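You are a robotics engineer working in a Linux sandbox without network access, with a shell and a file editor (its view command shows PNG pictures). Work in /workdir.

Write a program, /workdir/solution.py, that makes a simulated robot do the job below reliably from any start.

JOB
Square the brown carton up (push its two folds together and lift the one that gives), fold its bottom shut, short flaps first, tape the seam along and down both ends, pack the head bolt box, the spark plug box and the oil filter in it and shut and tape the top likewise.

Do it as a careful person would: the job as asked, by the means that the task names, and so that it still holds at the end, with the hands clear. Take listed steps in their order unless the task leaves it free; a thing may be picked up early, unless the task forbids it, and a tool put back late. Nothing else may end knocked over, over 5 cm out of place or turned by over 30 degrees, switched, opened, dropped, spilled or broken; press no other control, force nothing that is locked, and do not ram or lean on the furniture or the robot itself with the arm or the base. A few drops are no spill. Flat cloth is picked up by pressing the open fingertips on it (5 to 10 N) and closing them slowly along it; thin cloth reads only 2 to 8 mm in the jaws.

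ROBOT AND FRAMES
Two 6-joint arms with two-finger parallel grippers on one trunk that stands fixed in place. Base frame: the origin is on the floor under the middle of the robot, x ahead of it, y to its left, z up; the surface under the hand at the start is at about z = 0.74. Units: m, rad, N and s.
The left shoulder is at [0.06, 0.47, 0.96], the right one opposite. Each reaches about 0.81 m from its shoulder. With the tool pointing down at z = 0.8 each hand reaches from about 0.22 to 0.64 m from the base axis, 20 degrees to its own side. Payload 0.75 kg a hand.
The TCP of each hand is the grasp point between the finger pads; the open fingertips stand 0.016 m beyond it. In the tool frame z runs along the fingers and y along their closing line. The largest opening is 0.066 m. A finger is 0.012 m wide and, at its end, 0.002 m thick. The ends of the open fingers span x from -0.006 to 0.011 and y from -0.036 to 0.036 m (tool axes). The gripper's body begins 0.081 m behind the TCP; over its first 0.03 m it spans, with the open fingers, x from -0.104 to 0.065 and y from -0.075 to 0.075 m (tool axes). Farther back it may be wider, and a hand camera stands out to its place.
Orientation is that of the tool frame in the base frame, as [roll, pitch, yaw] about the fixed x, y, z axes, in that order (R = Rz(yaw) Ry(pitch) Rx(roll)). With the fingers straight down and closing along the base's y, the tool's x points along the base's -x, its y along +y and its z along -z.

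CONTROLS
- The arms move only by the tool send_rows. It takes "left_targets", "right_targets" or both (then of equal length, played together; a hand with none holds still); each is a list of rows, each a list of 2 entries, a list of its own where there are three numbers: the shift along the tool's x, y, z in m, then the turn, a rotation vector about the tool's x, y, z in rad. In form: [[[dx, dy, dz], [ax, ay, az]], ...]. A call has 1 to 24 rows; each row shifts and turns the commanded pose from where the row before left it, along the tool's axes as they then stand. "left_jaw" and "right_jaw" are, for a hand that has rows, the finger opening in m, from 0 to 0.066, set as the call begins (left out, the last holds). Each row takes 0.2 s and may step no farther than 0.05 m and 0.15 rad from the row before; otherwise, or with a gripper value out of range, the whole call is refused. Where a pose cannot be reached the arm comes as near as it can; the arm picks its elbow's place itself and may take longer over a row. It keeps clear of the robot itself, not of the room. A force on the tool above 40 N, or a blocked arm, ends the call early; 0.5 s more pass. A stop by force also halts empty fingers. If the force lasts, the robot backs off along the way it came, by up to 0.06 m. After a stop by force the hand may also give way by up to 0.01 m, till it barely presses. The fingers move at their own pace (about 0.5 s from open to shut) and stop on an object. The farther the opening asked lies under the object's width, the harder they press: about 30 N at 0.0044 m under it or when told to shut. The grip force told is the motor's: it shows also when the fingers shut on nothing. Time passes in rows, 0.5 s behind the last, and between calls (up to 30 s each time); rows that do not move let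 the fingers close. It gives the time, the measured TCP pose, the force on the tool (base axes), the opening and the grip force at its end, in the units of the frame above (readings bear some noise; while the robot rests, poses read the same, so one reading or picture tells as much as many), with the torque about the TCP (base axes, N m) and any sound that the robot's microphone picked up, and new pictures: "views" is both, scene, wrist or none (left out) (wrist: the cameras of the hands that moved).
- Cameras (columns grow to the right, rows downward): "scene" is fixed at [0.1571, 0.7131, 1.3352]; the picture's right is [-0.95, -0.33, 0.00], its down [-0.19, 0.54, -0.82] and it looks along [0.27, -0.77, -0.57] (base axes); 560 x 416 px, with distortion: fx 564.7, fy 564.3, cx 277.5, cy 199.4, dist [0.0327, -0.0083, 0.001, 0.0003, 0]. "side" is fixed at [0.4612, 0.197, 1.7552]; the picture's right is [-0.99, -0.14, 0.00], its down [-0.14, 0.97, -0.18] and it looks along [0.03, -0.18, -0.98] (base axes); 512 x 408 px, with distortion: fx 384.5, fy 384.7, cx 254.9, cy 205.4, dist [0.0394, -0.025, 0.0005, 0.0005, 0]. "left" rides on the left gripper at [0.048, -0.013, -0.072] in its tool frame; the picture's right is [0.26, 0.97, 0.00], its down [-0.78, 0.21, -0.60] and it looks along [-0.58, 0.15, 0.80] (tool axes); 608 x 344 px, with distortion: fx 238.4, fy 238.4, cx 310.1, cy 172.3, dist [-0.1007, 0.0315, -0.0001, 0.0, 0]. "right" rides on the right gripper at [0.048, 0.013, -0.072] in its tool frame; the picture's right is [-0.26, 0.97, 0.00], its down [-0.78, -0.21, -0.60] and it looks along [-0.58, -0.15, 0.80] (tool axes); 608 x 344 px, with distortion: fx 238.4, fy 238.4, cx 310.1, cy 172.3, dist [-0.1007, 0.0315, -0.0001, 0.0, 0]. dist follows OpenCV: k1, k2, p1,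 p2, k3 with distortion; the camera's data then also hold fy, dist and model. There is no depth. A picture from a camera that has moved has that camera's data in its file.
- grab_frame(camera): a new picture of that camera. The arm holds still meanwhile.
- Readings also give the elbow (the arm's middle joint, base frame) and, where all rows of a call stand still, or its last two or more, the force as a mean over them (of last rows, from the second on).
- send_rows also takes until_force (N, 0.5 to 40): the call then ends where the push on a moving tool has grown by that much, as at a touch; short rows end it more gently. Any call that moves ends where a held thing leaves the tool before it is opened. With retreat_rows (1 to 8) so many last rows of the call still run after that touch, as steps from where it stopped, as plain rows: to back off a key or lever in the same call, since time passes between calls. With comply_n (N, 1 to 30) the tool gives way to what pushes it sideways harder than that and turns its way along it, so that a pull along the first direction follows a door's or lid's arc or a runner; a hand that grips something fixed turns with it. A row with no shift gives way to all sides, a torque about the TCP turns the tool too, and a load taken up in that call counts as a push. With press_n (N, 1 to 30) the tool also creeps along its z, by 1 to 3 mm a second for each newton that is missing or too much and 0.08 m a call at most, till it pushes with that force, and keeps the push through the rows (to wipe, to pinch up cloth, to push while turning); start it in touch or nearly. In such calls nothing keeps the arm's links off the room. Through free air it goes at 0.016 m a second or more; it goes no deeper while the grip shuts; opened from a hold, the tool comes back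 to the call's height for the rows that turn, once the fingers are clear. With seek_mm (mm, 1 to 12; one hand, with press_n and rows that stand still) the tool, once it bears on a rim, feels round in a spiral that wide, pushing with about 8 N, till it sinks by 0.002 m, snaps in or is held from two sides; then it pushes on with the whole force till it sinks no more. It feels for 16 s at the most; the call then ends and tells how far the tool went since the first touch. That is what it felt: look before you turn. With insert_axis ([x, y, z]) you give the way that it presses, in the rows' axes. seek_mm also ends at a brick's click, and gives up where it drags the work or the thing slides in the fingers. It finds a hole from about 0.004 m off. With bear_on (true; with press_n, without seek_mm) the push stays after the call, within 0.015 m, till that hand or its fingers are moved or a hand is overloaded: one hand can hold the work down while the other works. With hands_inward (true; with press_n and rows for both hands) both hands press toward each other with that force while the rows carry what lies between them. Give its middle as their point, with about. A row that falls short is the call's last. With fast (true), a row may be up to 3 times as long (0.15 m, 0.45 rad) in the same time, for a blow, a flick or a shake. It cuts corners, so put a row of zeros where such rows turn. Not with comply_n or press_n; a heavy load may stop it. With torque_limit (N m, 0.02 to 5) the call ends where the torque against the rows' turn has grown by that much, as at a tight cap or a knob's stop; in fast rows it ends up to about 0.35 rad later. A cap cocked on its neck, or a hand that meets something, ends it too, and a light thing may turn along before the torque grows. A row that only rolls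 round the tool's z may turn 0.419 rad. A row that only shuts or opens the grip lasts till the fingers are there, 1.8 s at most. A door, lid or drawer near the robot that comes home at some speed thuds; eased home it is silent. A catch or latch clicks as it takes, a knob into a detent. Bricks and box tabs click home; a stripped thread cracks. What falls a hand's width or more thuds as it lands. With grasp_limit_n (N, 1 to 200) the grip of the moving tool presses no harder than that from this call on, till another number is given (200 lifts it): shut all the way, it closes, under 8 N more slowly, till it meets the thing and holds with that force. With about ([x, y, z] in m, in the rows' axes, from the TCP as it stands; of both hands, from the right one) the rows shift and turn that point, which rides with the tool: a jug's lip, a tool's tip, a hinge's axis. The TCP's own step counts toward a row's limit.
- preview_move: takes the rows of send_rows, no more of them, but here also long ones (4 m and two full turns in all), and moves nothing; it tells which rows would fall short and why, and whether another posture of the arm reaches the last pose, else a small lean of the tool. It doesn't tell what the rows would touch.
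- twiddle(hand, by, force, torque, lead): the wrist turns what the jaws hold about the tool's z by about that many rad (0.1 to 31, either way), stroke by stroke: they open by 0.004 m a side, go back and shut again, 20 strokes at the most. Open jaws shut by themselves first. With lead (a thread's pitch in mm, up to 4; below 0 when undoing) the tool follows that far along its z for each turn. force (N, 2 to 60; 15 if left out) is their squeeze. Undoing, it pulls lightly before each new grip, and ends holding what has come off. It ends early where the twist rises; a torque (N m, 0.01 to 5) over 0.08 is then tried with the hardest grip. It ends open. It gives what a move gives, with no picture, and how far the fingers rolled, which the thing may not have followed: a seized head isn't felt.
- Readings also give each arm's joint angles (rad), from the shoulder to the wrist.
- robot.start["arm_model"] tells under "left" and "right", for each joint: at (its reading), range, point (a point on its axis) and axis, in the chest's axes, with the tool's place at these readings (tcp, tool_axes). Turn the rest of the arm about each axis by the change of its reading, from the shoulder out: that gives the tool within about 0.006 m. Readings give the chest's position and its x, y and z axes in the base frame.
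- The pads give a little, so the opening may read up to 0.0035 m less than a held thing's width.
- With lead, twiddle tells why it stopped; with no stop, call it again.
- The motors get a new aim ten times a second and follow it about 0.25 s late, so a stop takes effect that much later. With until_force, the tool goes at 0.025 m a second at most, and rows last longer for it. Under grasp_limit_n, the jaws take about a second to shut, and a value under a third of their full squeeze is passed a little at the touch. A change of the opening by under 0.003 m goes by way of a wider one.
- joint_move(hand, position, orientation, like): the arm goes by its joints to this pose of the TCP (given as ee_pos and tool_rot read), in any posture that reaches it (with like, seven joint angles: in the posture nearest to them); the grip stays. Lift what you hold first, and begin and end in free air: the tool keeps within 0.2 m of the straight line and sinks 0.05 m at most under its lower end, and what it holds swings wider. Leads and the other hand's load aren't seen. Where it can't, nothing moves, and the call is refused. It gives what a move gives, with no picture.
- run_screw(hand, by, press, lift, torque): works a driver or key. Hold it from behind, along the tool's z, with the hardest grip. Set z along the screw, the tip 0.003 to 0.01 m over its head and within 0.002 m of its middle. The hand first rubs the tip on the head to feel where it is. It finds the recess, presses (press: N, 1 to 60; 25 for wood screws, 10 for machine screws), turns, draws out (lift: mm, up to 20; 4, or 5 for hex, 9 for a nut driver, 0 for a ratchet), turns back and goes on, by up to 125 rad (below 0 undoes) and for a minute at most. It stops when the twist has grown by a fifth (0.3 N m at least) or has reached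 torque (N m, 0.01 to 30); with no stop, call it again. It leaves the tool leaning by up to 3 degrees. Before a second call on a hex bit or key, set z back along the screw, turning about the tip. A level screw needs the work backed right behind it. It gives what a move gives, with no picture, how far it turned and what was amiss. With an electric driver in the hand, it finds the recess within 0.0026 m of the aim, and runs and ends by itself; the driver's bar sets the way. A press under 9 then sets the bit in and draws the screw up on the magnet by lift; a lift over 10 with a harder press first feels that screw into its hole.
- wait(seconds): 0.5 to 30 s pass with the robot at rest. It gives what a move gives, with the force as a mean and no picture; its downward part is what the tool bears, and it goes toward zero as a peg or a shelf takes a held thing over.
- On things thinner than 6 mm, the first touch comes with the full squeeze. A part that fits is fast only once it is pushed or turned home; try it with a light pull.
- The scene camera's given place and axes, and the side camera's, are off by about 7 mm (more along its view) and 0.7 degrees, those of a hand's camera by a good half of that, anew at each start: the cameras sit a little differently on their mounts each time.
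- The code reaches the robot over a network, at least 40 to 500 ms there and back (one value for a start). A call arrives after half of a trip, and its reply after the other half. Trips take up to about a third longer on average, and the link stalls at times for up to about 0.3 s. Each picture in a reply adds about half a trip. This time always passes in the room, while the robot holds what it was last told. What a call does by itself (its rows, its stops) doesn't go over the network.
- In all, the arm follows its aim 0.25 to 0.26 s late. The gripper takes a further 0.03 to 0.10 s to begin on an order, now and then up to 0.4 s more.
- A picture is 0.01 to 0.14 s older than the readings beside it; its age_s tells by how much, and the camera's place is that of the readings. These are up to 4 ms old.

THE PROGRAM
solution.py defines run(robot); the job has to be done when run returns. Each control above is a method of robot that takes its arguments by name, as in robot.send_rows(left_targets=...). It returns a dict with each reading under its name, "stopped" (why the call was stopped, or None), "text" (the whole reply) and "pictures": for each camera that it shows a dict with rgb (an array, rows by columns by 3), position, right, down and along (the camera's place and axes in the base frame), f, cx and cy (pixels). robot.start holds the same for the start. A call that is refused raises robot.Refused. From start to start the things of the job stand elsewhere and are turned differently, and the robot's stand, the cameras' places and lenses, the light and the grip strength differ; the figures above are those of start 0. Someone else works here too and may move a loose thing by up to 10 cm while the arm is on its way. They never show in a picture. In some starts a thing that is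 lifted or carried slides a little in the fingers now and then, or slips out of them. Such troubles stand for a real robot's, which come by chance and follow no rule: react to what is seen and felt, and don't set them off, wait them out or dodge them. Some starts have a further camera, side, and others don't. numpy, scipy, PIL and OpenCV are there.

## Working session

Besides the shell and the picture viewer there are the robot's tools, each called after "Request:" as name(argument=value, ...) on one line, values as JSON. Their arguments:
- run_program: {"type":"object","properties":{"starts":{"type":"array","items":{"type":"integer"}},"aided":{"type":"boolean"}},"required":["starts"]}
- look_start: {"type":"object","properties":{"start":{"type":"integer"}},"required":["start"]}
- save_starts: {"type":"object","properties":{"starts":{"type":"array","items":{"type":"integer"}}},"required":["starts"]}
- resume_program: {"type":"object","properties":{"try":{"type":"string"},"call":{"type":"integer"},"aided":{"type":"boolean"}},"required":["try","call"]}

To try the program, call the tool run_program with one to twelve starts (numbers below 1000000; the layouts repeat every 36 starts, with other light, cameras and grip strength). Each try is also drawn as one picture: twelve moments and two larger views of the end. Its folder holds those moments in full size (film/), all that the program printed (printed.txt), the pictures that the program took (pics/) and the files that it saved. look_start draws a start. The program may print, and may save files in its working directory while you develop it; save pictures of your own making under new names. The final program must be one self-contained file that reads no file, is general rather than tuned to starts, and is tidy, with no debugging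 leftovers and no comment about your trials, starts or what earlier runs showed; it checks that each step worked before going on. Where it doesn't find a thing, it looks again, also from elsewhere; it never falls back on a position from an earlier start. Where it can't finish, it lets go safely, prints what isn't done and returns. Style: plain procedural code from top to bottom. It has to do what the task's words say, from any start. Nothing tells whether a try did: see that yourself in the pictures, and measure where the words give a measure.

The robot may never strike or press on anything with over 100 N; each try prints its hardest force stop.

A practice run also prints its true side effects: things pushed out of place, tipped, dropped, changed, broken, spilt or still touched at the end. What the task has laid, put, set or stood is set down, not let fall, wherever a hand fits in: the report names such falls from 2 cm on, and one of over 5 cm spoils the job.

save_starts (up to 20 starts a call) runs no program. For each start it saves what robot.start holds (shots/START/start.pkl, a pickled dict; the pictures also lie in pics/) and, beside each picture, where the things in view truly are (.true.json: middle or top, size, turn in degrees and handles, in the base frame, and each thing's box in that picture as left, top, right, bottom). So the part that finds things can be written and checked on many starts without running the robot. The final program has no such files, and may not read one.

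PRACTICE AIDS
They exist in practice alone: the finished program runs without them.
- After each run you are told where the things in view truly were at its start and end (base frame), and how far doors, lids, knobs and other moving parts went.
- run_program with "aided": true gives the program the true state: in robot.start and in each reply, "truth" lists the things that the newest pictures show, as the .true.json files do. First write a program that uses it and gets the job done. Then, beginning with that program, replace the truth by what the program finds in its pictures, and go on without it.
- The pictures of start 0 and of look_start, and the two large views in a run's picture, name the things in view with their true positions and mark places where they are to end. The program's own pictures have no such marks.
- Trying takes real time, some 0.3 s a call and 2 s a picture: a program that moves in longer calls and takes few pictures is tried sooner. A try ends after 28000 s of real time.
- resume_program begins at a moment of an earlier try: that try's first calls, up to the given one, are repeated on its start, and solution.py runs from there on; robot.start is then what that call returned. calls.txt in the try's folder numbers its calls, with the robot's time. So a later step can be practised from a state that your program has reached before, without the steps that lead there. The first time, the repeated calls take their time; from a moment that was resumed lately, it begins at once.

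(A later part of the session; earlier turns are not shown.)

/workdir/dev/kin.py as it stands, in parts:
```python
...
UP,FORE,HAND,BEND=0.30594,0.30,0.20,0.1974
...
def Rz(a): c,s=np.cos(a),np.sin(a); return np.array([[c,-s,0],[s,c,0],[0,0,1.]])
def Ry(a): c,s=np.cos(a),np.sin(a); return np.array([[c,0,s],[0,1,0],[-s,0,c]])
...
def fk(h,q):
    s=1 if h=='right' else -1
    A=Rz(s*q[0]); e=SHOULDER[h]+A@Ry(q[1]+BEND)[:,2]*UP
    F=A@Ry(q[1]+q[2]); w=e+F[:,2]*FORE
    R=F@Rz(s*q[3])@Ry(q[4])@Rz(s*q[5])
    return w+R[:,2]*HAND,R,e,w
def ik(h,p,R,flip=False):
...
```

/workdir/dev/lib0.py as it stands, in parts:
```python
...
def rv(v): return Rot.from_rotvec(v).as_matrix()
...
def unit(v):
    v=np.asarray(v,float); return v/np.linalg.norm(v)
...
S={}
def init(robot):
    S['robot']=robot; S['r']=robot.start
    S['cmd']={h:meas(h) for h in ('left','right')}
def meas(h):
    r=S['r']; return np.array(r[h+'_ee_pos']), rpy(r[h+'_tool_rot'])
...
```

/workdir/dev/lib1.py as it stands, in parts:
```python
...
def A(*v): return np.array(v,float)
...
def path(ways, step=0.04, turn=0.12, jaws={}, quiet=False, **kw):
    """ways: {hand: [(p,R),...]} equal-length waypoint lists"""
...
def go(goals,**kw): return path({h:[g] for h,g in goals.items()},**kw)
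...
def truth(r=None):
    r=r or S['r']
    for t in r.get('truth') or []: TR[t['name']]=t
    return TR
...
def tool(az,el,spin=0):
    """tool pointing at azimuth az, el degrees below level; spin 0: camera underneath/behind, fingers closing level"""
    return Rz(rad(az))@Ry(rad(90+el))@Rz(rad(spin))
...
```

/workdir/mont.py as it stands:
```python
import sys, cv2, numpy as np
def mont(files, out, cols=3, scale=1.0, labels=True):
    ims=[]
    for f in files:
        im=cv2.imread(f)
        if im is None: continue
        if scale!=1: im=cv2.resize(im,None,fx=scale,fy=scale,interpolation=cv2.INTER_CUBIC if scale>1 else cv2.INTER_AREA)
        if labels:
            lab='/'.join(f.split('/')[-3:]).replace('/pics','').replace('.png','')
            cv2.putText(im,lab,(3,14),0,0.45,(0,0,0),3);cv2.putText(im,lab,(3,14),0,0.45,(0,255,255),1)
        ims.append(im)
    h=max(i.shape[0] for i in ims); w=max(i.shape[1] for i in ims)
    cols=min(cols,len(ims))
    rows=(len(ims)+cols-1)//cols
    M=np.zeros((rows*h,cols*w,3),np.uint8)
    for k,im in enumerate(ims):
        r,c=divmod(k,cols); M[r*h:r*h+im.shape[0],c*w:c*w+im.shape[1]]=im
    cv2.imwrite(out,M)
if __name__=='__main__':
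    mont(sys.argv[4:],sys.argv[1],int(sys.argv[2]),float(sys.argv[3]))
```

Request:
run_program(starts=[24], aided=true)

```text
start 24: the program ran to its end; ended at 27 s after 22 calls; force stops 1, the hardest at 40 N; side effects: none; picture: runs/005_start24/film.png
truly, at the start (base frame, m): brown carton middle [0.418, -0.036, 0.742], turned -90.0 degrees; head bolt box middle [0.532, 0.33, 0.763], turned -78.0 degrees; brown carton inside top [0.373, -0.036, 0.818], turned -90.0 degrees; spark plug box middle [0.454, 0.313, 0.761], turned -78.0 degrees; oil filter middle [0.376, 0.297, 0.775], turned -78.0 degrees; order board middle [0.449, 0.312, 0.749], turned -78.0 degrees; brown carton left bottom flap middle [0.333, -0.001, 0.748], turned to 0.0 degrees (shut 90.0, open 0.0); brown carton front bottom flap middle [0.329, -0.036, 0.742], turned to 0.0 degrees (shut 90.0, open 0.0); brown carton left wall middle [0.418, -0.001, 0.748], turned to 2.0 degrees (shut 90.0, open 0.0); brown carton back bottom flap middle [0.329, -0.186, 0.751], turned to 0.0 degrees (shut 90.0, open 0.0); brown carton back wall middle [0.418, -0.186, 0.751], turned to 178.0 degrees (shut 90.0, open 0.0); brown carton left top flap middle [0.503, -0.001, 0.748], turned to 0.0 degrees (shut 90.0, open 0.0); brown carton front top flap middle [0.507, -0.036, 0.742], turned to 0.0 degrees (shut 90.0, open 0.0); brown carton back top flap middle [0.507, -0.186, 0.751], turned to 0.0 degrees (shut 90.0, open 0.0); red tape gun middle [0.448, -0.42, 0.769], turned 0.0 degrees
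truly, at the end (base frame, m): brown carton middle [0.419, -0.032, 0.742], turned -90.0 degrees; head bolt box middle [0.532, 0.33, 0.763], turned -78.0 degrees; brown carton inside top [0.374, -0.032, 0.818], turned -90.0 degrees; spark plug box middle [0.454, 0.313, 0.761], turned -78.0 degrees; oil filter middle [0.376, 0.297, 0.775], turned -78.0 degrees; brown carton left wall middle [0.419, 0.003, 0.748], turned to 2.0 degrees (shut 90.0, open 0.0); brown carton left top flap middle [0.504, 0.003, 0.748], turned to 0.0 degrees (shut 90.0, open 0.0); brown carton left bottom flap middle [0.334, 0.003, 0.748], turned to 0.0 degrees (shut 90.0, open 0.0); brown carton front top flap middle [0.507, -0.033, 0.742], turned to 0.0 degrees (shut 90.0, open 0.0); brown carton front bottom flap middle [0.33, -0.032, 0.742], turned to 0.0 degrees (shut 90.0, open 0.0); brown carton back wall middle [0.418, -0.182, 0.751], turned to 178.0 degrees (shut 90.0, open 0.0); brown carton back top flap middle [0.507, -0.182, 0.751], turned to 0.0 degrees (shut 90.0, open 0.0); brown carton back bottom flap middle [0.329, -0.182, 0.751], turned to 0.0 degrees (shut 90.0, open 0.0); order board middle [0.449, 0.312, 0.749], turned -78.0 degrees; red tape gun middle [0.448, -0.42, 0.769], turned 0.0 degrees; leaflet middle [0.768, -0.101, 0.873], turned -90.0 degrees
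truly, parts that move: brown carton left bottom flap turns from 90 (shut) to 0 (open) degrees: 0 at the start, 0 to 0 on the way, 0 at the end; brown carton front bottom flap turns from 90 (shut) to 0 (open) degrees: 0 at the start, 0 to 0 on the way, 0 at the end; brown carton left wall turns from 90 (shut) to 0 (open) degrees: 2 at the start, 2 to 2 on the way, 2 at the end; brown carton back bottom flap turns from 90 (shut) to 0 (open) degrees: 0 at the start, 0 to 0 on the way, 0 at the end; brown carton back wall turns from 90 (shut) to 0 (open) degrees: 178 at the start, 178 to 178 on the way, 178 at the end; brown carton left top flap turns from 90 (shut) to 0 (open) degrees: 0 at the start, 0 to 0 on the way, 0 at the end; brown carton front top flap turns from 90 (shut) to 0 (open) degrees: 0 at the start, 0 to 0 on the way, 0 at the end; brown carton back top flap turns from 90 (shut) to 0 (open) degrees: 0 at the start, 0 to 0 on the way, 0 at the end
'left B': 0.0, 'left T': 0.0, 'left wall': 2.0, 'right B': -0.0, 'right T': -0.0, 'right wall': 2.0}
TEXT ['stops so far: 1, the hardest at 40 N']
r t 11.8 at [ 0.414 -0.311  0.766] err [-1 -5 -9] rot [-0.6  0.7 -0. ] F [5.0, -0.4, -7.5] gap 0.0
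##  [0.418, -0.036, 0.742] -90.0 0 {'back B': 0.0, 'back T': 0.0, 'back wall': 178.0, 'front T': 0.0, 'left B': 0.0, 'left T': 0.0, 'left wall': 2.0, 'right B': -0.0, 'right T': -0.0, 'right wall': 2.0}
TEXT ['stops so far: 1, the hardest at 40 N']
r t 13.6 at [ 0.412 -0.287  0.788] err [ -4  -5 -11] rot [-0.9  0.7  0.1] F [0.9, 0.1, -6.0] gap 0.0
## 20 [0.419, -0.032, 0.742] -90.0 0 {'back B': 0.0, 'back T': 0.0, 'back wall': 178.0, 'front T': 0.0, 'left B': 0.0, 'left T': 0.0, 'left wall': 2.0, 'right B': -0.0, 'right T': -0.0, 'right wall': 2.0}
TEXT ['stops so far: 1, the hardest at 40 N']
r t 15.3 at [ 0.411 -0.265  0.827] err [ -6  -6 -13] rot [-1.   0.9  0.1] F [-2.2, -0.1, -6.6] gap 0.0
## 40 [0.419, -0.032, 0.742] -90.0 0 {'back B': 0.0, 'back T': 0.0, 'back wall': 178.0, 'front B': 0.0, 'front T': 0.0, 'left B': 0.0, 'left T': 0.0, 'left wall': 2.0, 'right B': -0.0, 'right T': -0.0, 'right wall': 2.0}
TEXT ['stops so far: 1, the hardest at 40 N']
r t 17.0 at [ 0.411 -0.228  0.857] err [ -5  -5 -13] rot [-1.3  0.9  0.1] F [-1.6, -0.2, -6.0] gap 0.0
## 60 [0.419, -0.032, 0.742] -90.0 0 {'back B': 0.0, 'back T': 0.0, 'back wall': 178.0, 'front B': 0.0, 'front T': 0.0, 'left B': 0.0, 'left T': 0.0, 'left wall': 2.0, 'right B': -0.0, 'right T': -0.0, 'right wall': 2.0}
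TEXT ['stops so far: 1, the hardest at 40 N']
r t 19.1 at [ 0.414 -0.161  0.887] err [-3 -6 -1] rot [-0.7 -0.5  0.4] F [-7.8, -5.7, 1.6] gap 0.0
## 90 [0.419, -0.032, 0.742] -90.0 0 {'back B': 0.0, 'back T': 0.0, 'back wall': 178.0, 'front B': 0.0, 'front T': 0.0, 'left B': 0.0, 'left T': 0.0, 'left wall': 2.0, 'right B': -0.0, 'right T': -0.0, 'right wall': 2.0}
TEXT ['stops so far: 1, the hardest at 40 N']
r t 20.9 at [ 0.418 -0.246  0.9  ] err [ 1 -1 -8] rot [-0.8  0.1  0.2] F [10.0, 4.1, -3.2] gap 0.0
## released [0.419, -0.032, 0.742] -90.0 0 {'back B': 0.0, 'back T': 0.0, 'back wall': 178.0, 'front B': 0.0, 'front T': 0.0, 'left B': 0.0, 'left T': 0.0, 'left wall': 2.0, 'right B': -0.0, 'right T': -0.0, 'right wall': 2.0}
## 5s [0.419, -0.032, 0.742] -90.0 0 {'back B': 0.0, 'back T': 0.0, 'back wall': 178.0, 'front B': 0.0, 'front T': 0.0, 'left B': 0.0, 'left T': 0.0, 'left wall': 2.0, 'right B': -0.0, 'right T': -0.0, 'right wall': 2.0}
```

```bash
cd /workdir; cut -c1-170 runs/005_start24/printed.txt | head -22; python3 mont.py v/a.png 3 1 $(ls runs/005_start24/pics/*.png | sed -n 5,10p)
```

```text
l t 3.3 at [0.415 0.103 0.815] err [0 3 3] rot [ 0.3 -0.4  0.3] F [-7.5, 5.2, 2.6] gap 0.0
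r t 3.3 at [ 0.416 -0.313  0.838] err [-1  4  5] rot [ 0.8 -0.7  0. ] F [-3.1, 0.9, 2.9] gap 0.0
l t 4.4 at [0.416 0.101 0.771] err [1 1 4] rot [ 0.4 -0.4  0. ] F [-7.1, 5.2, 5.1] gap 0.0
r t 4.4 at [ 0.416 -0.315  0.775] err [-1  5  7] rot [ 1.1 -0.6  0.4] F [-1.2, 1.1, 3.2] gap 0.0
l t 5.2 at [0.417 0.1   0.767] err [3 1 5] rot [ 0.1 -0.8  0.4] F [-3.2, 3.5, 3.7] gap 0.0
r t 5.2 at [ 0.413 -0.32   0.765] err [-4  5  4] rot [1.3 0.1 0.4] F [-7.6, -0.1, 4.4] gap 0.0
l t 6.7 at [0.418 0.099 0.757] err [ 4  0 12] rot [-0.5 -1.1  0.2] F [-13.1, 15.1, 21.0] gap 0.0
r t 6.7 at [ 0.414 -0.32   0.753] err [-3  5  9] rot [1.3 0.  0.5] F [-14.7, -5.9, 19.5] gap 0.0
TEXT ['stops so far: 1, the hardest at 40 N', 'stopped in row 4 (right hand): the force on the tool passed its limit at 40 N (the readings are from after the stop); the c
STOP stopped in row 4 (right hand): the force on the tool passed its limit at 40 N (the readings are from after the stop); the commanded pose is now the measured one
l t 8.4 at [0.421 0.093 0.757] err [ 8  7 12] rot [-0.8 -1.   0.6] F [2.9, -1.8, 1.3] gap 0.0
r t 8.4 at [ 0.416 -0.316  0.754] err [-2 -8 10] rot [ 1.9  0.4 -0.7] F [-6.1, 0.4, 4.2] gap 0.0
##  [0.418, -0.036, 0.742] -90.0 0 {'back B': 0.0, 'back T': 0.0, 'back wall': 178.0, 'front T': 0.0, 'left B': 0.0, 'left T': 0.0, 'left wall': 2.0, 'right B': -0.0, 'ri
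TEXT ['stops so far: 1, the hardest at 40 N']
r t 9.7 at [ 0.415 -0.314  0.754] err [-1 -4  0] rot [-0.3 -0.1  0.2] F [-1.6, -1.3, 0.6] gap 0.0
##  [0.418, -0.036, 0.742] -90.0 0 {'back B': 0.0, 'back T': 0.0, 'back wall': 178.0, 'front T': 0.0, 'left B': 0.0, 'left T': 0.0, 'left wall': 2.0, 'right B': -0.0, 'ri
TEXT ['stops so far: 1, the hardest at 40 N']
r t 11.8 at [ 0.414 -0.311  0.766] err [-1 -5 -9] rot [-0.6  0.7 -0. ] F [5.0, -0.4, -7.5] gap 0.0
##  [0.418, -0.036, 0.742] -90.0 0 {'back B': 0.0, 'back T': 0.0, 'back wall': 178.0, 'front T': 0.0, 'left B': 0.0, 'left T': 0.0, 'left wall': 2.0, 'right B': -0.0, 'ri
TEXT ['stops so far: 1, the hardest at 40 N']
r t 13.6 at [ 0.412 -0.287  0.788] err [ -4  -5 -11] rot [-0.9  0.7  0.1] F [0.9, 0.1, -6.0] gap 0.0
## 20 [0.419, -0.032, 0.742] -90.0 0 {'back B': 0.0, 'back T': 0.0, 'back wall': 178.0, 'front T': 0.0, 'left B': 0.0, 'left T': 0.0, 'left wall': 2.0, 'right B': -0.0, '
```

View /workdir/v/a.png

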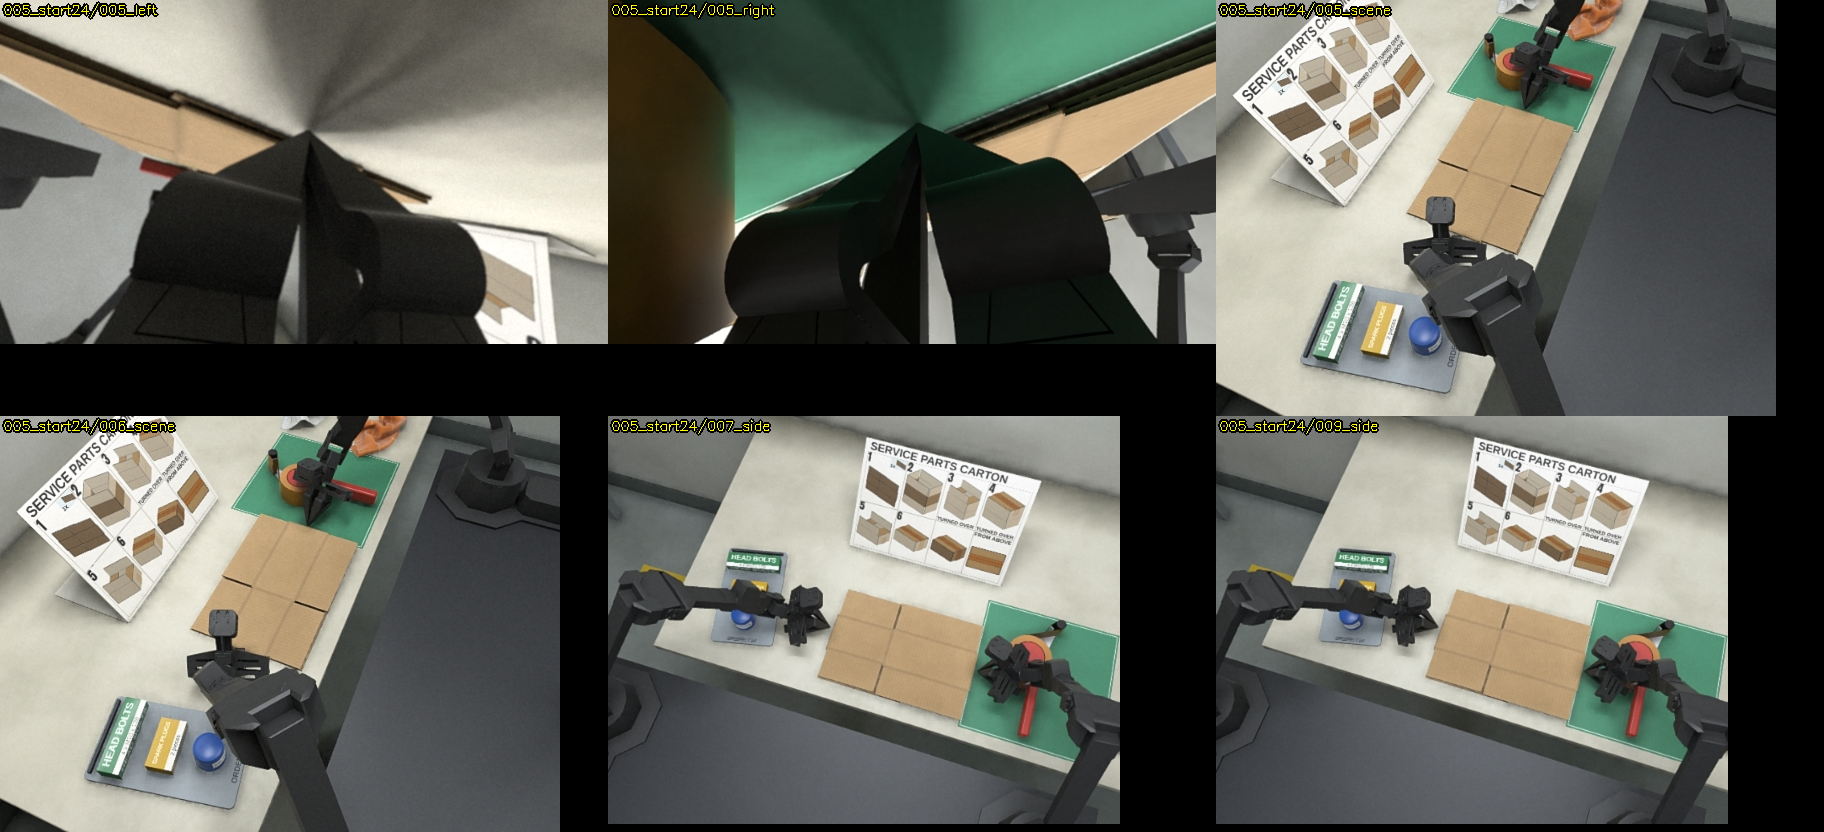

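```bash
cd /workdir; cat > dev/e3.py <<'E'
import pickle
def run(robot):
    init(robot); rng=np.random.default_rng(1); D=[]
    base={'left':(A(0.42,0.22,0.95),tool(-40,60)),'right':(A(0.42,-0.25,0.95),tool(40,60))}
    go(base,quiet=True)
    for k in range(70):
        g={}
        if k%7==0:
            for h in base:
                s=1 if h=='left' else -1
                while True:
                    p=A(rng.uniform(0.3,0.55),s*rng.uniform(0.15,0.45),rng.uniform(0.9,1.05)); R=tool(-s*rng.uniform(0,70),rng.uniform(25,90),rng.uniform(-60,60))
                    q=ik(h,p,R)
                    if q is not None and q[2]>0.6 and q[4]>0.3: break
                g[h]=(p,R)
        else:
            sc=[0.002,0.005,0.02][k%3]
            for h in base:
                p,R=S['cmd'][h]; g[h]=(p+rng.normal(size=3)*sc,rv(rng.normal(size=3)*sc*2)@R)
        r=go(g,quiet=True)
        D.append({h:(S['cmd'][h],meas(h),r[h+'_joint angles'],r[h+'_ft_force'],r[h+'_wrist_torque']) for h in base})
    pickle.dump(D,open('fric.pkl','wb'))
    print(robot.preview_move(right_targets=[[[0,0,0.05],[0,0,0]],[[0,0,0.6],[0,0,0]]]))
E
cat dev/lib0.py dev/kin.py dev/lib1.py dev/e3.py > solution.py
```

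```text
(no output)
```

Request:
run_program(starts=[5,9])

```text
start 5: the program ran to its end; ended at 92 s after 72 calls; force stops 0; side effects: none; picture: runs/006_start5/film.png
truly, at the start (base frame, m): head bolt box middle [0.617, 0.263, 0.763], turned 2.0 degrees; brown carton inside top [0.467, -0.165, 0.818], turned -91.0 degrees; spark plug box middle [0.62, 0.183, 0.761], turned 2.0 degrees; oil filter middle [0.623, 0.104, 0.775], turned 2.0 degrees; brown carton left bottom flap middle [0.427, -0.129, 0.748], turned to 0.0 degrees (shut 90.0, open 0.0); brown carton front bottom flap middle [0.423, -0.164, 0.742], turned to 0.0 degrees (shut 90.0, open 0.0); brown carton left wall middle [0.512, -0.131, 0.748], turned to 2.0 degrees (shut 90.0, open 0.0); brown carton back bottom flap middle [0.419, -0.313, 0.751], turned to 0.0 degrees (shut 90.0, open 0.0); brown carton right bottom flap middle [0.422, -0.349, 0.744], turned to -0.0 degrees (shut 90.0, open 0.0); brown carton back wall middle [0.508, -0.316, 0.751], turned to 178.0 degrees (shut 90.0, open 0.0); brown carton left top flap middle [0.597, -0.133, 0.748], turned to 0.0 degrees (shut 90.0, open 0.0); brown carton front top flap middle [0.6, -0.168, 0.742], turned to 0.0 degrees (shut 90.0, open 0.0); brown carton right wall middle [0.507, -0.351, 0.744], turned to 2.0 degrees (shut 90.0, open 0.0); brown carton back top flap middle [0.597, -0.318, 0.751], turned to 0.0 degrees (shut 90.0, open 0.0); brown carton right top flap middle [0.592, -0.353, 0.744], turned to -0.0 degrees (shut 90.0, open 0.0)
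truly, at the end (base frame, m): head bolt box middle [0.617, 0.263, 0.763], turned 2.0 degrees; brown carton inside top [0.467, -0.165, 0.818], turned -91.0 degrees; spark plug box middle [0.62, 0.183, 0.761], turned 2.0 degrees; oil filter middle [0.623, 0.104, 0.775], turned 2.0 degrees; brown carton right bottom flap middle [0.422, -0.349, 0.744], turned to -0.0 degrees (shut 90.0, open 0.0); brown carton back bottom flap middle [0.419, -0.313, 0.751], turned to 0.0 degrees (shut 90.0, open 0.0); brown carton right wall middle [0.507, -0.351, 0.744], turned to 2.0 degrees (shut 90.0, open 0.0); brown carton back wall middle [0.508, -0.316, 0.751], turned to 178.0 degrees (shut 90.0, open 0.0); red tape gun middle [0.514, -0.52, 0.769], turned -13.0 degrees; brown carton right top flap middle [0.592, -0.353, 0.744], turned to -0.0 degrees (shut 90.0, open 0.0); brown carton back top flap middle [0.597, -0.318, 0.751], turned to 0.0 degrees (shut 90.0, open 0.0); brown carton front bottom flap middle [0.423, -0.164, 0.742], turned to 0.0 degrees (shut 90.0, open 0.0); brown carton left bottom flap middle [0.427, -0.129, 0.748], turned to 0.0 degrees (shut 90.0, open 0.0); brown carton left wall middle [0.512, -0.131, 0.748], turned to 2.0 degrees (shut 90.0, open 0.0); brown carton front top flap middle [0.6, -0.168, 0.742], turned to 0.0 degrees (shut 90.0, open 0.0); brown carton left top flap middle [0.597, -0.133, 0.748], turned to 0.0 degrees (shut 90.0, open 0.0)
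truly, parts that move: brown carton left bottom flap turns from 90 (shut) to 0 (open) degrees: 0 at the start, 0 to 0 on the way, 0 at the end; brown carton front bottom flap turns from 90 (shut) to 0 (open) degrees: 0 at the start, 0 to 0 on the way, 0 at the end; brown carton left wall turns from 90 (shut) to 0 (open) degrees: 2 at the start, 2 to 2 on the way, 2 at the end; brown carton back bottom flap turns from 90 (shut) to 0 (open) degrees: 0 at the start, 0 to 0 on the way, 0 at the end; brown carton right bottom flap turns from 90 (shut) to 0 (open) degrees: -0 at the start, -0 to -0 on the way, -0 at the end; brown carton back wall turns from 90 (shut) to 0 (open) degrees: 178 at the start, 178 to 178 on the way, 178 at the end; brown carton left top flap turns from 90 (shut) to 0 (open) degrees: 0 at the start, 0 to 0 on the way, 0 at the end; brown carton front top flap turns from 90 (shut) to 0 (open) degrees: 0 at the start, 0 to 0 on the way, 0 at the end
TEXT ["right hand out of reach, approached as far as the arm can: row 10 (row 10: the arm can't take that pose from this posture; short by 0.004 m and 0.035 rad)"]
TEXT ["left hand out of reach, approached as far as the arm can: row 8 (row 8: the arm would meet the robot's body; short by 0.005 m and 0.122 rad)"]
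TEXT ["left hand out of reach, approached as far as the arm can: row 1 (row 1: the arm would meet the robot's body; short by 0.01 m and 0.017 rad)"]
TEXT ["left hand out of reach, approached as far as the arm can: row 1 (row 1: the arm would meet the robot's body; short by 0.031 m and 0.052 rad)"]
TEXT ["left hand out of reach, approached as far as the arm can: row 1 (row 1: the arm would meet the robot's body; short by 0.019 m and 0.017 rad)"]
{'stopped': None, 'text': 'right hand would fall short: row 2 (row 2: joint 2 at its end (1 is at the shoulder); short by 0.127 m and 0.0 rad; no clear posture reaches the last pose from here)', 'right hand would fall short': 'row 2 (row 2: joint 2 at its end (1 is at the shoulder); short by 0.127 m and 0.0 rad; no clear posture reaches the last pose from here)', 'pictures': {}}

start 9: the program ran to its end; ended at 82 s after 72 calls; force stops 0; side effects: none; picture: runs/006_start9/film.png
truly, at the start (base frame, m): head bolt box middle [0.641, 0.112, 0.763], turned -167.0 degrees; brown carton inside top [0.454, -0.159, 0.818], turned -76.0 degrees; spark plug box middle [0.623, 0.19, 0.761], turned -167.0 degrees; oil filter middle [0.605, 0.267, 0.775], turned -167.0 degrees; brown carton left bottom flap middle [0.406, -0.135, 0.748], turned to 0.0 degrees (shut 90.0, open 0.0); brown carton front bottom flap middle [0.411, -0.17, 0.742], turned to 0.0 degrees (shut 90.0, open 0.0); brown carton left wall middle [0.488, -0.114, 0.748], turned to 2.0 degrees (shut 90.0, open 0.0); brown carton back bottom flap middle [0.448, -0.315, 0.751], turned to 0.0 degrees (shut 90.0, open 0.0); brown carton left top flap middle [0.57, -0.092, 0.748], turned to 0.0 degrees (shut 90.0, open 0.0); brown carton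 back wall middle [0.534, -0.293, 0.751], turned to 178.0 degrees (shut 90.0, open 0.0); brown carton front top flap middle [0.583, -0.126, 0.742], turned to 0.0 degrees (shut 90.0, open 0.0); brown carton back top flap middle [0.62, -0.271, 0.751], turned to 0.0 degrees (shut 90.0, open 0.0)
truly, at the end (base frame, m): head bolt box middle [0.641, 0.112, 0.763], turned -167.0 degrees; brown carton inside top [0.454, -0.159, 0.818], turned -76.0 degrees; spark plug box middle [0.623, 0.19, 0.761], turned -167.0 degrees; oil filter middle [0.605, 0.267, 0.775], turned -167.0 degrees; brown carton back bottom flap middle [0.448, -0.315, 0.751], turned to 0.0 degrees (shut 90.0, open 0.0); brown carton back wall middle [0.534, -0.293, 0.751], turned to 178.0 degrees (shut 90.0, open 0.0); red tape gun middle [0.577, -0.464, 0.769], turned 1.0 degrees; brown carton front bottom flap middle [0.411, -0.17, 0.742], turned to 0.0 degrees (shut 90.0, open 0.0); brown carton back top flap middle [0.62, -0.271, 0.751], turned to 0.0 degrees (shut 90.0, open 0.0); brown carton left bottom flap middle [0.406, -0.135, 0.748], turned to 0.0 degrees (shut 90.0, open 0.0); brown carton left wall middle [0.488, -0.114, 0.748], turned to 2.0 degrees (shut 90.0, open 0.0); brown carton front top flap middle [0.583, -0.126, 0.742], turned to 0.0 degrees (shut 90.0, open 0.0)
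truly, parts that move: brown carton left bottom flap turns from 90 (shut) to 0 (open) degrees: 0 at the start, 0 to 0 on the way, 0 at the end; brown carton front bottom flap turns from 90 (shut) to 0 (open) degrees: 0 at the start, 0 to 0 on the way, 0 at the end; brown carton left wall turns from 90 (shut) to 0 (open) degrees: 2 at the start, 2 to 2 on the way, 2 at the end; brown carton back bottom flap turns from 90 (shut) to 0 (open) degrees: 0 at the start, 0 to 0 on the way, 0 at the end; brown carton left top flap turns from 90 (shut) to 0 (open) degrees: 0 at the start, 0 to 0 on the way, 0 at the end; brown carton back wall turns from 90 (shut) to 0 (open) degrees: 178 at the start, 178 to 178 on the way, 178 at the end; brown carton front top flap turns from 90 (shut) to 0 (open) degrees: 0 at the start, 0 to 0 on the way, 0 at the end; brown carton back top flap turns from 90 (shut) to 0 (open) degrees: 0 at the start, 0 to 0 on the way, 0 at the end
TEXT ["right hand out of reach, approached as far as the arm can: row 10 (row 10: the arm can't take that pose from this posture; short by 0.004 m and 0.035 rad)"]
TEXT ["left hand out of reach, approached as far as the arm can: row 8 (row 8: the arm would meet the robot's body; short by 0.004 m and 0.122 rad)"]
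TEXT ["left hand out of reach, approached as far as the arm can: row 1 (row 1: the arm would meet the robot's body; short by 0.01 m and 0.017 rad)"]
TEXT ["left hand out of reach, approached as far as the arm can: row 1 (row 1: the arm would meet the robot's body; short by 0.031 m and 0.052 rad)"]
TEXT ["left hand out of reach, approached as far as the arm can: row 1 (row 1: the arm would meet the robot's body; short by 0.018 m and 0.017 rad)"]
{'stopped': None, 'text': 'right hand would fall short: row 2 (row 2: joint 2 at its end (1 is at the shoulder); short by 0.127 m and 0.0 rad; no clear posture reaches the last pose from here)', 'right hand would fall short': 'row 2 (row 2: joint 2 at its end (1 is at the shoulder); short by 0.127 m and 0.0 rad; no clear posture reaches the last pose from here)', 'pictures': {}}
```

```bash
cd /workdir; cat > an1.py <<'E'
exec(open('dev/lib0.py').read()); exec(open('dev/kin.py').read())
import pickle
np.set_printoptions(linewidth=200,suppress=True,precision=1)
ims=[]
for st in (5,9):
  D=pickle.load(open(f'runs/006_start{st}/fric.pkl','rb'))
  for h in ('right','left'):
    Q=[];E=[]
    for d in D:
        c,m,q,F,Tq=d[h]
        qc=ik(h,*c); qm=ik(h,*m)
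        if qc is None or qm is None or np.abs(qm-qc).max()>0.06: break
        Q.append(qc);E.append(qm-qc)
    Q=np.array(Q);E=np.array(E)*1000
    print(st,h,len(Q),'min',E.min(0),'max',E.max(0))
    if st==5 and h=='right':
        for i in range(1,30): print((Q[i]-Q[i-1])*1000,E[i],D[i][h][3])
E
python3 an1.py
```

```text
5 right 21 min [-10.5 -12.   -5.7 -38.4 -16.8 -31.1] max [ 1.4 20.7 18.  33.  15.4 39.7]
[ -1.2  -6.6   7.3   7.2  10.6 -14.5] [-0.2 -4.6  3.2  9.4  0.9 -2.1] [-7.2, -2.2, -1.8]
[-121.8  102.5 -132.2  131.6   12.9 -177.3] [  0.6 -10.6  16.5   5.  -10.    2. ] [-12.2, -3.8, -3.6]
[-3.7 -2.6  4.7  0.9 -2.1 -1.9] [-1.4 -6.   9.2  9.8 -8.7 -3.9] [-8.1, -3.3, -1.6]
[-11.9  -1.7 -10.8  -2.    0.8  -8.7] [ 1.  -2.   9.3 10.5  2.3 -1.5] [-8.3, -2.3, -2.9]
[ 17.8  82.7 -27.5  19.3 -12.6  26.9] [ -6.8  -9.5   4.2   7.7  10.2 -11.9] [-12.3, -4.9, -1.5]
[-0.6 -7.3  7.6 -2.5 -6.8  4.7] [-4.3 -0.1 -5.   9.2 15.4 -3.6] [-7.4, -2.9, -0.8]
[ 425.6 -599.5 1154.2 -956.7 -799.1   60.9] [-9.5 12.9 -5.7 11.9 -4.3 -8.3] [6.8, 5.9, -2.3]
[ 84.  -34.4 -50.6   7.7 124.8  82.3] [ -8.2   9.7  13.9  -6.4 -12.1   7.6] [1.6, -2.0, -6.7]
[ -0.1   2.7   5.8 -22.7  -8.3  21.7] [ -7.5   6.4   6.2  11.1  -3.9 -13.9] [0.2, 0.6, -2.8]
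[ 29.4   5.6  13.6 -44.5   8.4  61.6] [-10.5  -1.    2.3 -19.8 -16.8  19.4] [4.6, 3.1, -1.3]
[ -91.3   -0.7  112.5 -290.  -149.6  275.3] [ -0.8  -0.1  -3.6 -18.2   0.8  16.2] [3.1, 4.9, 1.0]
[-10.4   7.9   2.3 -33.7 -10.9  19.8] [  0.8  -7.9  -0.1 -38.4  -0.8  39.7] [1.6, 4.4, 1.6]
[  -0.1  -19.2   -7.3  137.7   -2.6 -132.3] [  1.4  11.1   7.8 -33.7   1.2  34.9] [1.6, 1.4, -4.2]
[ -998.2   127.9  -366.7  1944.4   581.2 -2976. ] [ -5.5  -0.8  12.3  25.6   1.8 -23. ] [-7.4, 3.5, -1.8]
[ -2.    2.4  10.2   9.4  -5.7 -18.9] [ -3.2  -3.1   1.6  23.6   4.6 -14.6] [-0.1, -1.0, 3.6]
[-27.6  -1.8 -23.2  13.   40.7 -17.2] [ -4.2  -1.7  17.1  21.9   0.9 -25.2] [-8.0, 2.7, -1.3]
[-14.5  24.1 -16.5 -11.9 -40.1  18. ] [ -4.6  -2.9  18.   33.    5.9 -31.1] [-8.2, 2.1, -0.3]
[ -1.4  -0.7   6.9   6.   -6.4 -13.1] [ -4.5  -1.5   9.1  25.3  11.5 -24.8] [-4.9, 0.5, 1.7]
[  3.1  15.2  14.7  33.1 -29.1 -26.6] [ -5.6  -3.9  -0.7  20.    8.6 -19.1] [0.9, -1.5, 5.1]
[  5.8 -84.4 137.5  63.8 -39.6 -67.2] [ -5.3  20.7  -4.1  12.6   9.6 -10.5] [8.0, -3.2, -1.4]Traceback (most recent call last):
  File "/workdir/an1.py", line 17, in <module>
    for i in range(1,30): print((Q[i]-Q[i-1])*1000,E[i],D[i][h][3])
                                 ~^^^
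IndexError: index 21 is out of bounds for axis 0 with size 21
```

```bash
cd /workdir; cat > dev/e3.py <<'E'
import pickle
def qline(h,q1,n=None):
    q0=ik(h,*S['cmd'][h]); n=n or max(1,int(np.ceil(np.abs(q1-q0).max()/0.06)))
    return [fk(h,q0+(q1-q0)*k/n)[:2] for k in range(1,n+1)]
def run(robot):
    init(robot); rng=np.random.default_rng(2); D=[]; T=truth()
    c=(A(*T['brown carton left wall']['centre'])*0.15+A(*T['brown carton back wall']['centre'])*0.22)/0.37
    park={'left':(A(0.35,0.45,1.0),tool(0,80)),'right':(A(0.35,-0.55,1.0),tool(0,80))}
    go(park,quiet=True)
    for h in ('right','left'):
        s=1 if h=='left' else -1
        for k in range(14):
            while True:
                R=tool(-s*rng.uniform(10,80),rng.uniform(25,90),rng.uniform(-100,100))
                look=R@unit([-0.25,-0.04*-s,0.95])
                p=c-look*rng.uniform(0.28,0.4)-R@A(0.048,-0.013*s,-0.072)
                q=ik(h,p,R)
                if q is not None and 0.5<q[2]<2.4 and q[4]>0.35 and p[2]>0.9 and p[0]<0.56 and p[0]>0.25 and abs(q[5])<2.6 and (q<HI-0.1).all(): break
            sg=rng.choice([-1,1],6)
            for d in (1,-1):
                path({h:qline(h,q-d*sg*0.06)},quiet=True)
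                r=path({h:qline(h,q,3)},quiet=True,views='wrist')
                D.append(dict(h=h,cmd=S['cmd'][h],meas=meas(h),dir=d*sg,q=r[h+'_joint angles'],F=r[h+'_ft_force'],T=r[h+'_wrist_torque'],pic=r['pictures'][h]))
        path({h:qline(h,ik(h,*park[h]))},quiet=True)
    pickle.dump((D,T),open('fric.pkl','wb'))
E
cat dev/lib0.py dev/kin.py dev/lib1.py dev/e3.py > solution.py
```

```text
(no output)
```

Request:
run_program(starts=[24,0], aided=true)

```text
start 24: the program ran to its end; ended at 278 s after 129 calls; force stops 0; side effects: none; picture: runs/007_start24/film.png
truly, at the start (base frame, m): brown carton middle [0.418, -0.036, 0.742], turned -90.0 degrees; head bolt box middle [0.532, 0.33, 0.763], turned -78.0 degrees; brown carton inside top [0.373, -0.036, 0.818], turned -90.0 degrees; spark plug box middle [0.454, 0.313, 0.761], turned -78.0 degrees; oil filter middle [0.376, 0.297, 0.775], turned -78.0 degrees; order board middle [0.449, 0.312, 0.749], turned -78.0 degrees; brown carton left bottom flap middle [0.333, -0.001, 0.748], turned to 0.0 degrees (shut 90.0, open 0.0); brown carton front bottom flap middle [0.329, -0.036, 0.742], turned to 0.0 degrees (shut 90.0, open 0.0); brown carton left wall middle [0.418, -0.001, 0.748], turned to 2.0 degrees (shut 90.0, open 0.0); brown carton back bottom flap middle [0.329, -0.186, 0.751], turned to 0.0 degrees (shut 90.0, open 0.0); brown carton back wall middle [0.418, -0.186, 0.751], turned to 178.0 degrees (shut 90.0, open 0.0); brown carton left top flap middle [0.503, -0.001, 0.748], turned to 0.0 degrees (shut 90.0, open 0.0); brown carton front top flap middle [0.507, -0.036, 0.742], turned to 0.0 degrees (shut 90.0, open 0.0); brown carton back top flap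 middle [0.507, -0.186, 0.751], turned to 0.0 degrees (shut 90.0, open 0.0); red tape gun middle [0.448, -0.42, 0.769], turned 0.0 degrees
truly, at the end (base frame, m): brown carton middle [0.418, -0.036, 0.742], turned -90.0 degrees; head bolt box middle [0.532, 0.33, 0.763], turned -78.0 degrees; brown carton inside top [0.373, -0.036, 0.818], turned -90.0 degrees; spark plug box middle [0.454, 0.313, 0.761], turned -78.0 degrees; oil filter middle [0.376, 0.297, 0.775], turned -78.0 degrees; red tape gun middle [0.448, -0.42, 0.769], turned 0.0 degrees; order board middle [0.449, 0.312, 0.749], turned -78.0 degrees; orange wiping cloth middle [0.365, -0.746, 0.755], its own corners [[0.321, -0.867, 0.75], [0.36, -0.788, 0.741], [0.43, -0.643, 0.741], [0.461, -0.765, 0.741]], 32% lying open; brown carton right wall middle [0.418, -0.221, 0.744], turned to 2.0 degrees (shut 90.0, open 0.0); white wiping cloth middle [0.605, -0.773, 0.758], its own corners [[0.645, -0.857, 0.741], [0.568, -0.82, 0.741], [0.557, -0.772, 0.741], [0.64, -0.642, 0.741]], 30% lying open; brown carton back bottom flap middle [0.329, -0.186, 0.751], turned to 0.0 degrees (shut 90.0, open 0.0); brown carton right top flap middle [0.503, -0.221, 0.744], turned to -0.0 degrees (shut 90.0, open 0.0); brown carton back wall middle [0.418, -0.186, 0.751], turned to 178.0 degrees (shut 90.0, open 0.0)
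truly, parts that move: brown carton left bottom flap turns from 90 (shut) to 0 (open) degrees: 0 at the start, 0 to 0 on the way, 0 at the end; brown carton front bottom flap turns from 90 (shut) to 0 (open) degrees: 0 at the start, 0 to 0 on the way, 0 at the end; brown carton left wall turns from 90 (shut) to 0 (open) degrees: 2 at the start, 2 to 2 on the way, 2 at the end; brown carton back bottom flap turns from 90 (shut) to 0 (open) degrees: 0 at the start, 0 to 0 on the way, 0 at the end; brown carton back wall turns from 90 (shut) to 0 (open) degrees: 178 at the start, 178 to 178 on the way, 178 at the end; brown carton left top flap turns from 90 (shut) to 0 (open) degrees: 0 at the start, 0 to 0 on the way, 0 at the end; brown carton front top flap turns from 90 (shut) to 0 (open) degrees: 0 at the start, 0 to 0 on the way, 0 at the end; brown carton back top flap turns from 90 (shut) to 0 (open) degrees: 0 at the start, 0 to 0 on the way, 0 at the end

start 0: the program ran to its end; ended at 277 s after 129 calls; force stops 0; side effects: none; picture: runs/007_start0/film.png
truly, at the start (base frame, m): brown carton middle [0.434, -0.055, 0.742], turned -100.0 degrees; head bolt box middle [0.543, 0.262, 0.763], turned -105.0 degrees; brown carton inside top [0.39, -0.047, 0.818], turned -100.0 degrees; spark plug box middle [0.465, 0.282, 0.761], turned -105.0 degrees; oil filter middle [0.389, 0.302, 0.775], turned -105.0 degrees; order board middle [0.46, 0.283, 0.749], turned -105.0 degrees; brown carton back bottom flap middle [0.321, -0.187, 0.751], turned to 0.0 degrees (shut 90.0, open 0.0); brown carton front bottom flap middle [0.346, -0.039, 0.742], turned to 0.0 degrees (shut 90.0, open 0.0); brown carton left bottom flap middle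 [0.356, -0.005, 0.748], turned to 0.0 degrees (shut 90.0, open 0.0); brown carton back wall middle [0.408, -0.202, 0.751], turned to 178.0 degrees (shut 90.0, open 0.0); brown carton left wall middle [0.44, -0.02, 0.748], turned to 2.0 degrees (shut 90.0, open 0.0); brown carton back top flap middle [0.496, -0.217, 0.751], turned to 0.0 degrees (shut 90.0, open 0.0); brown carton left top flap middle [0.524, -0.035, 0.748], turned to 0.0 degrees (shut 90.0, open 0.0); brown carton front top flap middle [0.521, -0.07, 0.742], turned to 0.0 degrees (shut 90.0, open 0.0)
truly, at the end (base frame, m): brown carton middle [0.434, -0.055, 0.742], turned -100.0 degrees; head bolt box middle [0.543, 0.262, 0.763], turned -105.0 degrees; brown carton inside top [0.39, -0.047, 0.818], turned -100.0 degrees; spark plug box middle [0.465, 0.282, 0.761], turned -105.0 degrees; oil filter middle [0.389, 0.302, 0.775], turned -105.0 degrees; red tape gun middle [0.447, -0.394, 0.769], turned 0.0 degrees; orange wiping cloth middle [0.365, -0.746, 0.755], its own corners [[0.321, -0.867, 0.75], [0.36, -0.788, 0.741], [0.43, -0.643, 0.741], [0.461, -0.765, 0.741]], 32% lying open; order board middle [0.46, 0.283, 0.749], turned -105.0 degrees; brown carton right wall middle [0.402, -0.237, 0.744], turned to 2.0 degrees (shut 90.0, open 0.0); brown carton right top flap middle [0.486, -0.251, 0.744], turned to -0.0 degrees (shut 90.0, open 0.0); white wiping cloth middle [0.605, -0.773, 0.758], its own corners [[0.645, -0.857, 0.741], [0.568, -0.82, 0.741], [0.557, -0.772, 0.741], [0.64, -0.642, 0.741]], 30% lying open; brown carton back wall middle [0.408, -0.202, 0.751], turned to 178.0 degrees (shut 90.0, open 0.0); brown carton back top flap middle [0.496, -0.217, 0.751], turned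 to 0.0 degrees (shut 90.0, open 0.0); brown carton back bottom flap middle [0.321, -0.187, 0.751], turned to 0.0 degrees (shut 90.0, open 0.0)
truly, parts that move: brown carton back bottom flap turns from 90 (shut) to 0 (open) degrees: 0 at the start, 0 to 0 on the way, 0 at the end; brown carton front bottom flap turns from 90 (shut) to 0 (open) degrees: 0 at the start, 0 to 0 on the way, 0 at the end; brown carton left bottom flap turns from 90 (shut) to 0 (open) degrees: 0 at the start, 0 to 0 on the way, 0 at the end; brown carton back wall turns from 90 (shut) to 0 (open) degrees: 178 at the start, 178 to 178 on the way, 178 at the end; brown carton left wall turns from 90 (shut) to 0 (open) degrees: 2 at the start, 2 to 2 on the way, 2 at the end; brown carton back top flap turns from 90 (shut) to 0 (open) degrees: 0 at the start, 0 to 0 on the way, 0 at the end; brown carton left top flap turns from 90 (shut) to 0 (open) degrees: 0 at the start, 0 to 0 on the way, 0 at the end; brown carton front top flap turns from 90 (shut) to 0 (open) degrees: 0 at the start, 0 to 0 on the way, 0 at the end
```

```bash
cd /workdir; cat > an1.py <<'E'
exec(open('dev/lib0.py').read()); exec(open('dev/kin.py').read())
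import pickle
np.set_printoptions(linewidth=220,suppress=True,precision=1)
def grav(q):
    # lever terms
    a=q[1]+BEND; f=q[1]+q[2]
    F=Ry(f); R=F@Rz(q[3])@Ry(q[4])
    return np.sin(a),np.sin(f),R[0,2]
for st in (24,0):
  D,T=pickle.load(open(f'runs/007_start{st}/fric.pkl','rb'))
  for h in ('right','left'):
    d=[x for x in D if x['h']==h]; W=[];M=[];G=[]
    for a,b in zip(d[::2],d[1::2]):
        q=ik(h,*a['cmd']); ea=np.array(a['q'])[[0,1,3,4,5,6]]-q; eb=np.array(b['q'])[[0,1,3,4,5,6]]-q
        w=-(ea-eb)/2*a['dir']*1000; m=(ea+eb)/2*1000
        W.append(w);M.append(m);G.append(grav(q))
        if st==24 and h=='right': print(np.round(q,1),'w',w,'m',m,np.array(grav(q))*100)
    W=np.array(W);M=np.array(M)
    print(st,h,'w',W.mean(0),W.std(0),'m',M.mean(0),M.std(0))
E
python3 an1.py;  python3 mont.py v/a.png 4 0.8 $(ls runs/007_start24/pics/*right.png | sed -n '2~3p' | head -8) $(ls runs/007_start24/pics/*left.png | sed -n '2~3p' | head -4)
```

```text
[ 0.7  0.1  1.8  0.1  0.9 -1.4] w [ 3.5 14.  10.5  6.   5.5  1.5] m [-0.8  3.4 -3.8  7.9  4.7 -2.1] [33.7 92.3 29.6]
[0.8 0.4 1.3 0.  1.4 0.5] w [ 5.  19.   8.   3.5  4.5  4.5] m [-1.8 -1.7  9.8  5.6 -4.6 -1.7] [52.7 99.6  3.7]
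[ 0.5  0.1  1.6  0.2  1.3 -1.4] w [ 1.5 13.   5.   4.   7.5  2. ] m [-4.6  1.8  4.8  7.4 -1.2 -5.2] [27.7 99.6 18.5]
[ 0.5 -0.   2.   0.3  0.9 -1.2] w [ 7.  15.5  8.5 -1.   5.  -2. ] m [ -6.   -0.7   2.8  13.7   1.7 -11.8] [16.6 93.7 29.3]
[ 0.6 -0.1  2.   0.4  0.9  0.3] w [ 3.5 15.   8.5  2.5  2.   4.5] m [-6.1 -1.5  0.8 12.7  3.  -9.7] [10.9 93.4 32.9]
[ 0.9  0.3  1.4 -0.   1.3  1.3] w [ 5.5 19.   9.5 -0.   6.   6. ] m [-1.6  5.5 -1.7  6.1 -1.  -2. ] [48.5 99.1 11.5]
[ 0.9  0.3  1.3 -0.   1.5  0.9] w [ 3.  19.   9.5  3.   7.   2.5] m [-1.5  5.3 -2.2  4.8  0.7  1.8] [49.1 99.9  7.1]
[ 0.9  0.1  1.9 -0.2  0.8  0.8] w [ 2.5 17.5  6.5  2.5  5.5  4.5] m [-3.2 -2.3  3.5  4.6 -1.7 -6.5] [29.5 89.7 30.4]
[ 0.7  0.5  1.1  0.   1.5 -2.1] w [ 3.5 18.5 11.5  3.   3.5  5. ] m [-0.2  2.9  7.4  3.7 -7.9  2.5] [67.4 99.9  3.6]
[ 0.6  0.2  1.3  0.1  1.4 -2.3] w [ 3.5 18.5  8.   4.   1.   2.5] m [-5.   0.7  8.6  9.7 -5.  -5.8] [43.1 99.9 18. ]
[ 0.6 -0.1  2.2  0.4  0.7  0.1] w [ 2.5 16.5 11.   5.   2.   1. ] m [ -5.5  -2.    3.9  17.6   2.8 -16.7] [ 5.9 89.  40.2]
[ 0.9  0.2  1.4 -0.1  1.4  0.9] w [ 5.  19.5  4.5  1.   1.   3. ] m [ 1.7  2.4  1.2  3.1 -2.9  1.3] [41.7 99.8 10. ]
[ 0.9  0.5  1.1 -0.   1.5  2.1] w [ 2.5 26.  -3.   1.  -1.   2.5] m [-1.1  8.  -4.5  5.7  3.3  0.8] [ 67.8 100.    3.1]
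[ 0.7  0.3  1.4  0.   1.2 -1.2] w [ 3.5 23.   4.   3.5  8.   5.5] m [-1.5  4.3  3.2  6.9 -4.2 -3.5] [50.6 97.8 11.7]
24 right w [ 3.7 18.1  7.3  2.7  4.1  3.1] [1.4 3.3 3.6 1.8 2.6 2.1] m [-2.7  1.9  2.4  7.8 -0.9 -4.2] [2.3 3.1 4.3 4.1 3.6 5.4]
24 left w [ 3.6 21.1  8.4  2.8  4.4  3.5] [1.3 3.  2.2 2.  2.1 3.2] m [  2.3  14.3   2.4 -16.    1.3   6.5] [1.3 3.5 5.3 4.8 3.9 7. ]
0 right w [ 3.3 19.1  8.4  3.8  4.1  4. ] [1.8 2.6 1.8 1.8 2.2 3.1] m [-2.4  4.9  6.   9.8 -4.1 -7.5] [2.1 2.3 2.1 6.  2.4 5.8]
0 left w [ 3.  21.1  7.7  3.3  5.8  3. ] [0.7 3.4 4.9 1.8 2.3 2.2] m [ 1.1 18.1 -1.4 -7.1  3.2  1.4] [1.1 4.8 4.6 2.9 3.8 3.2]
```

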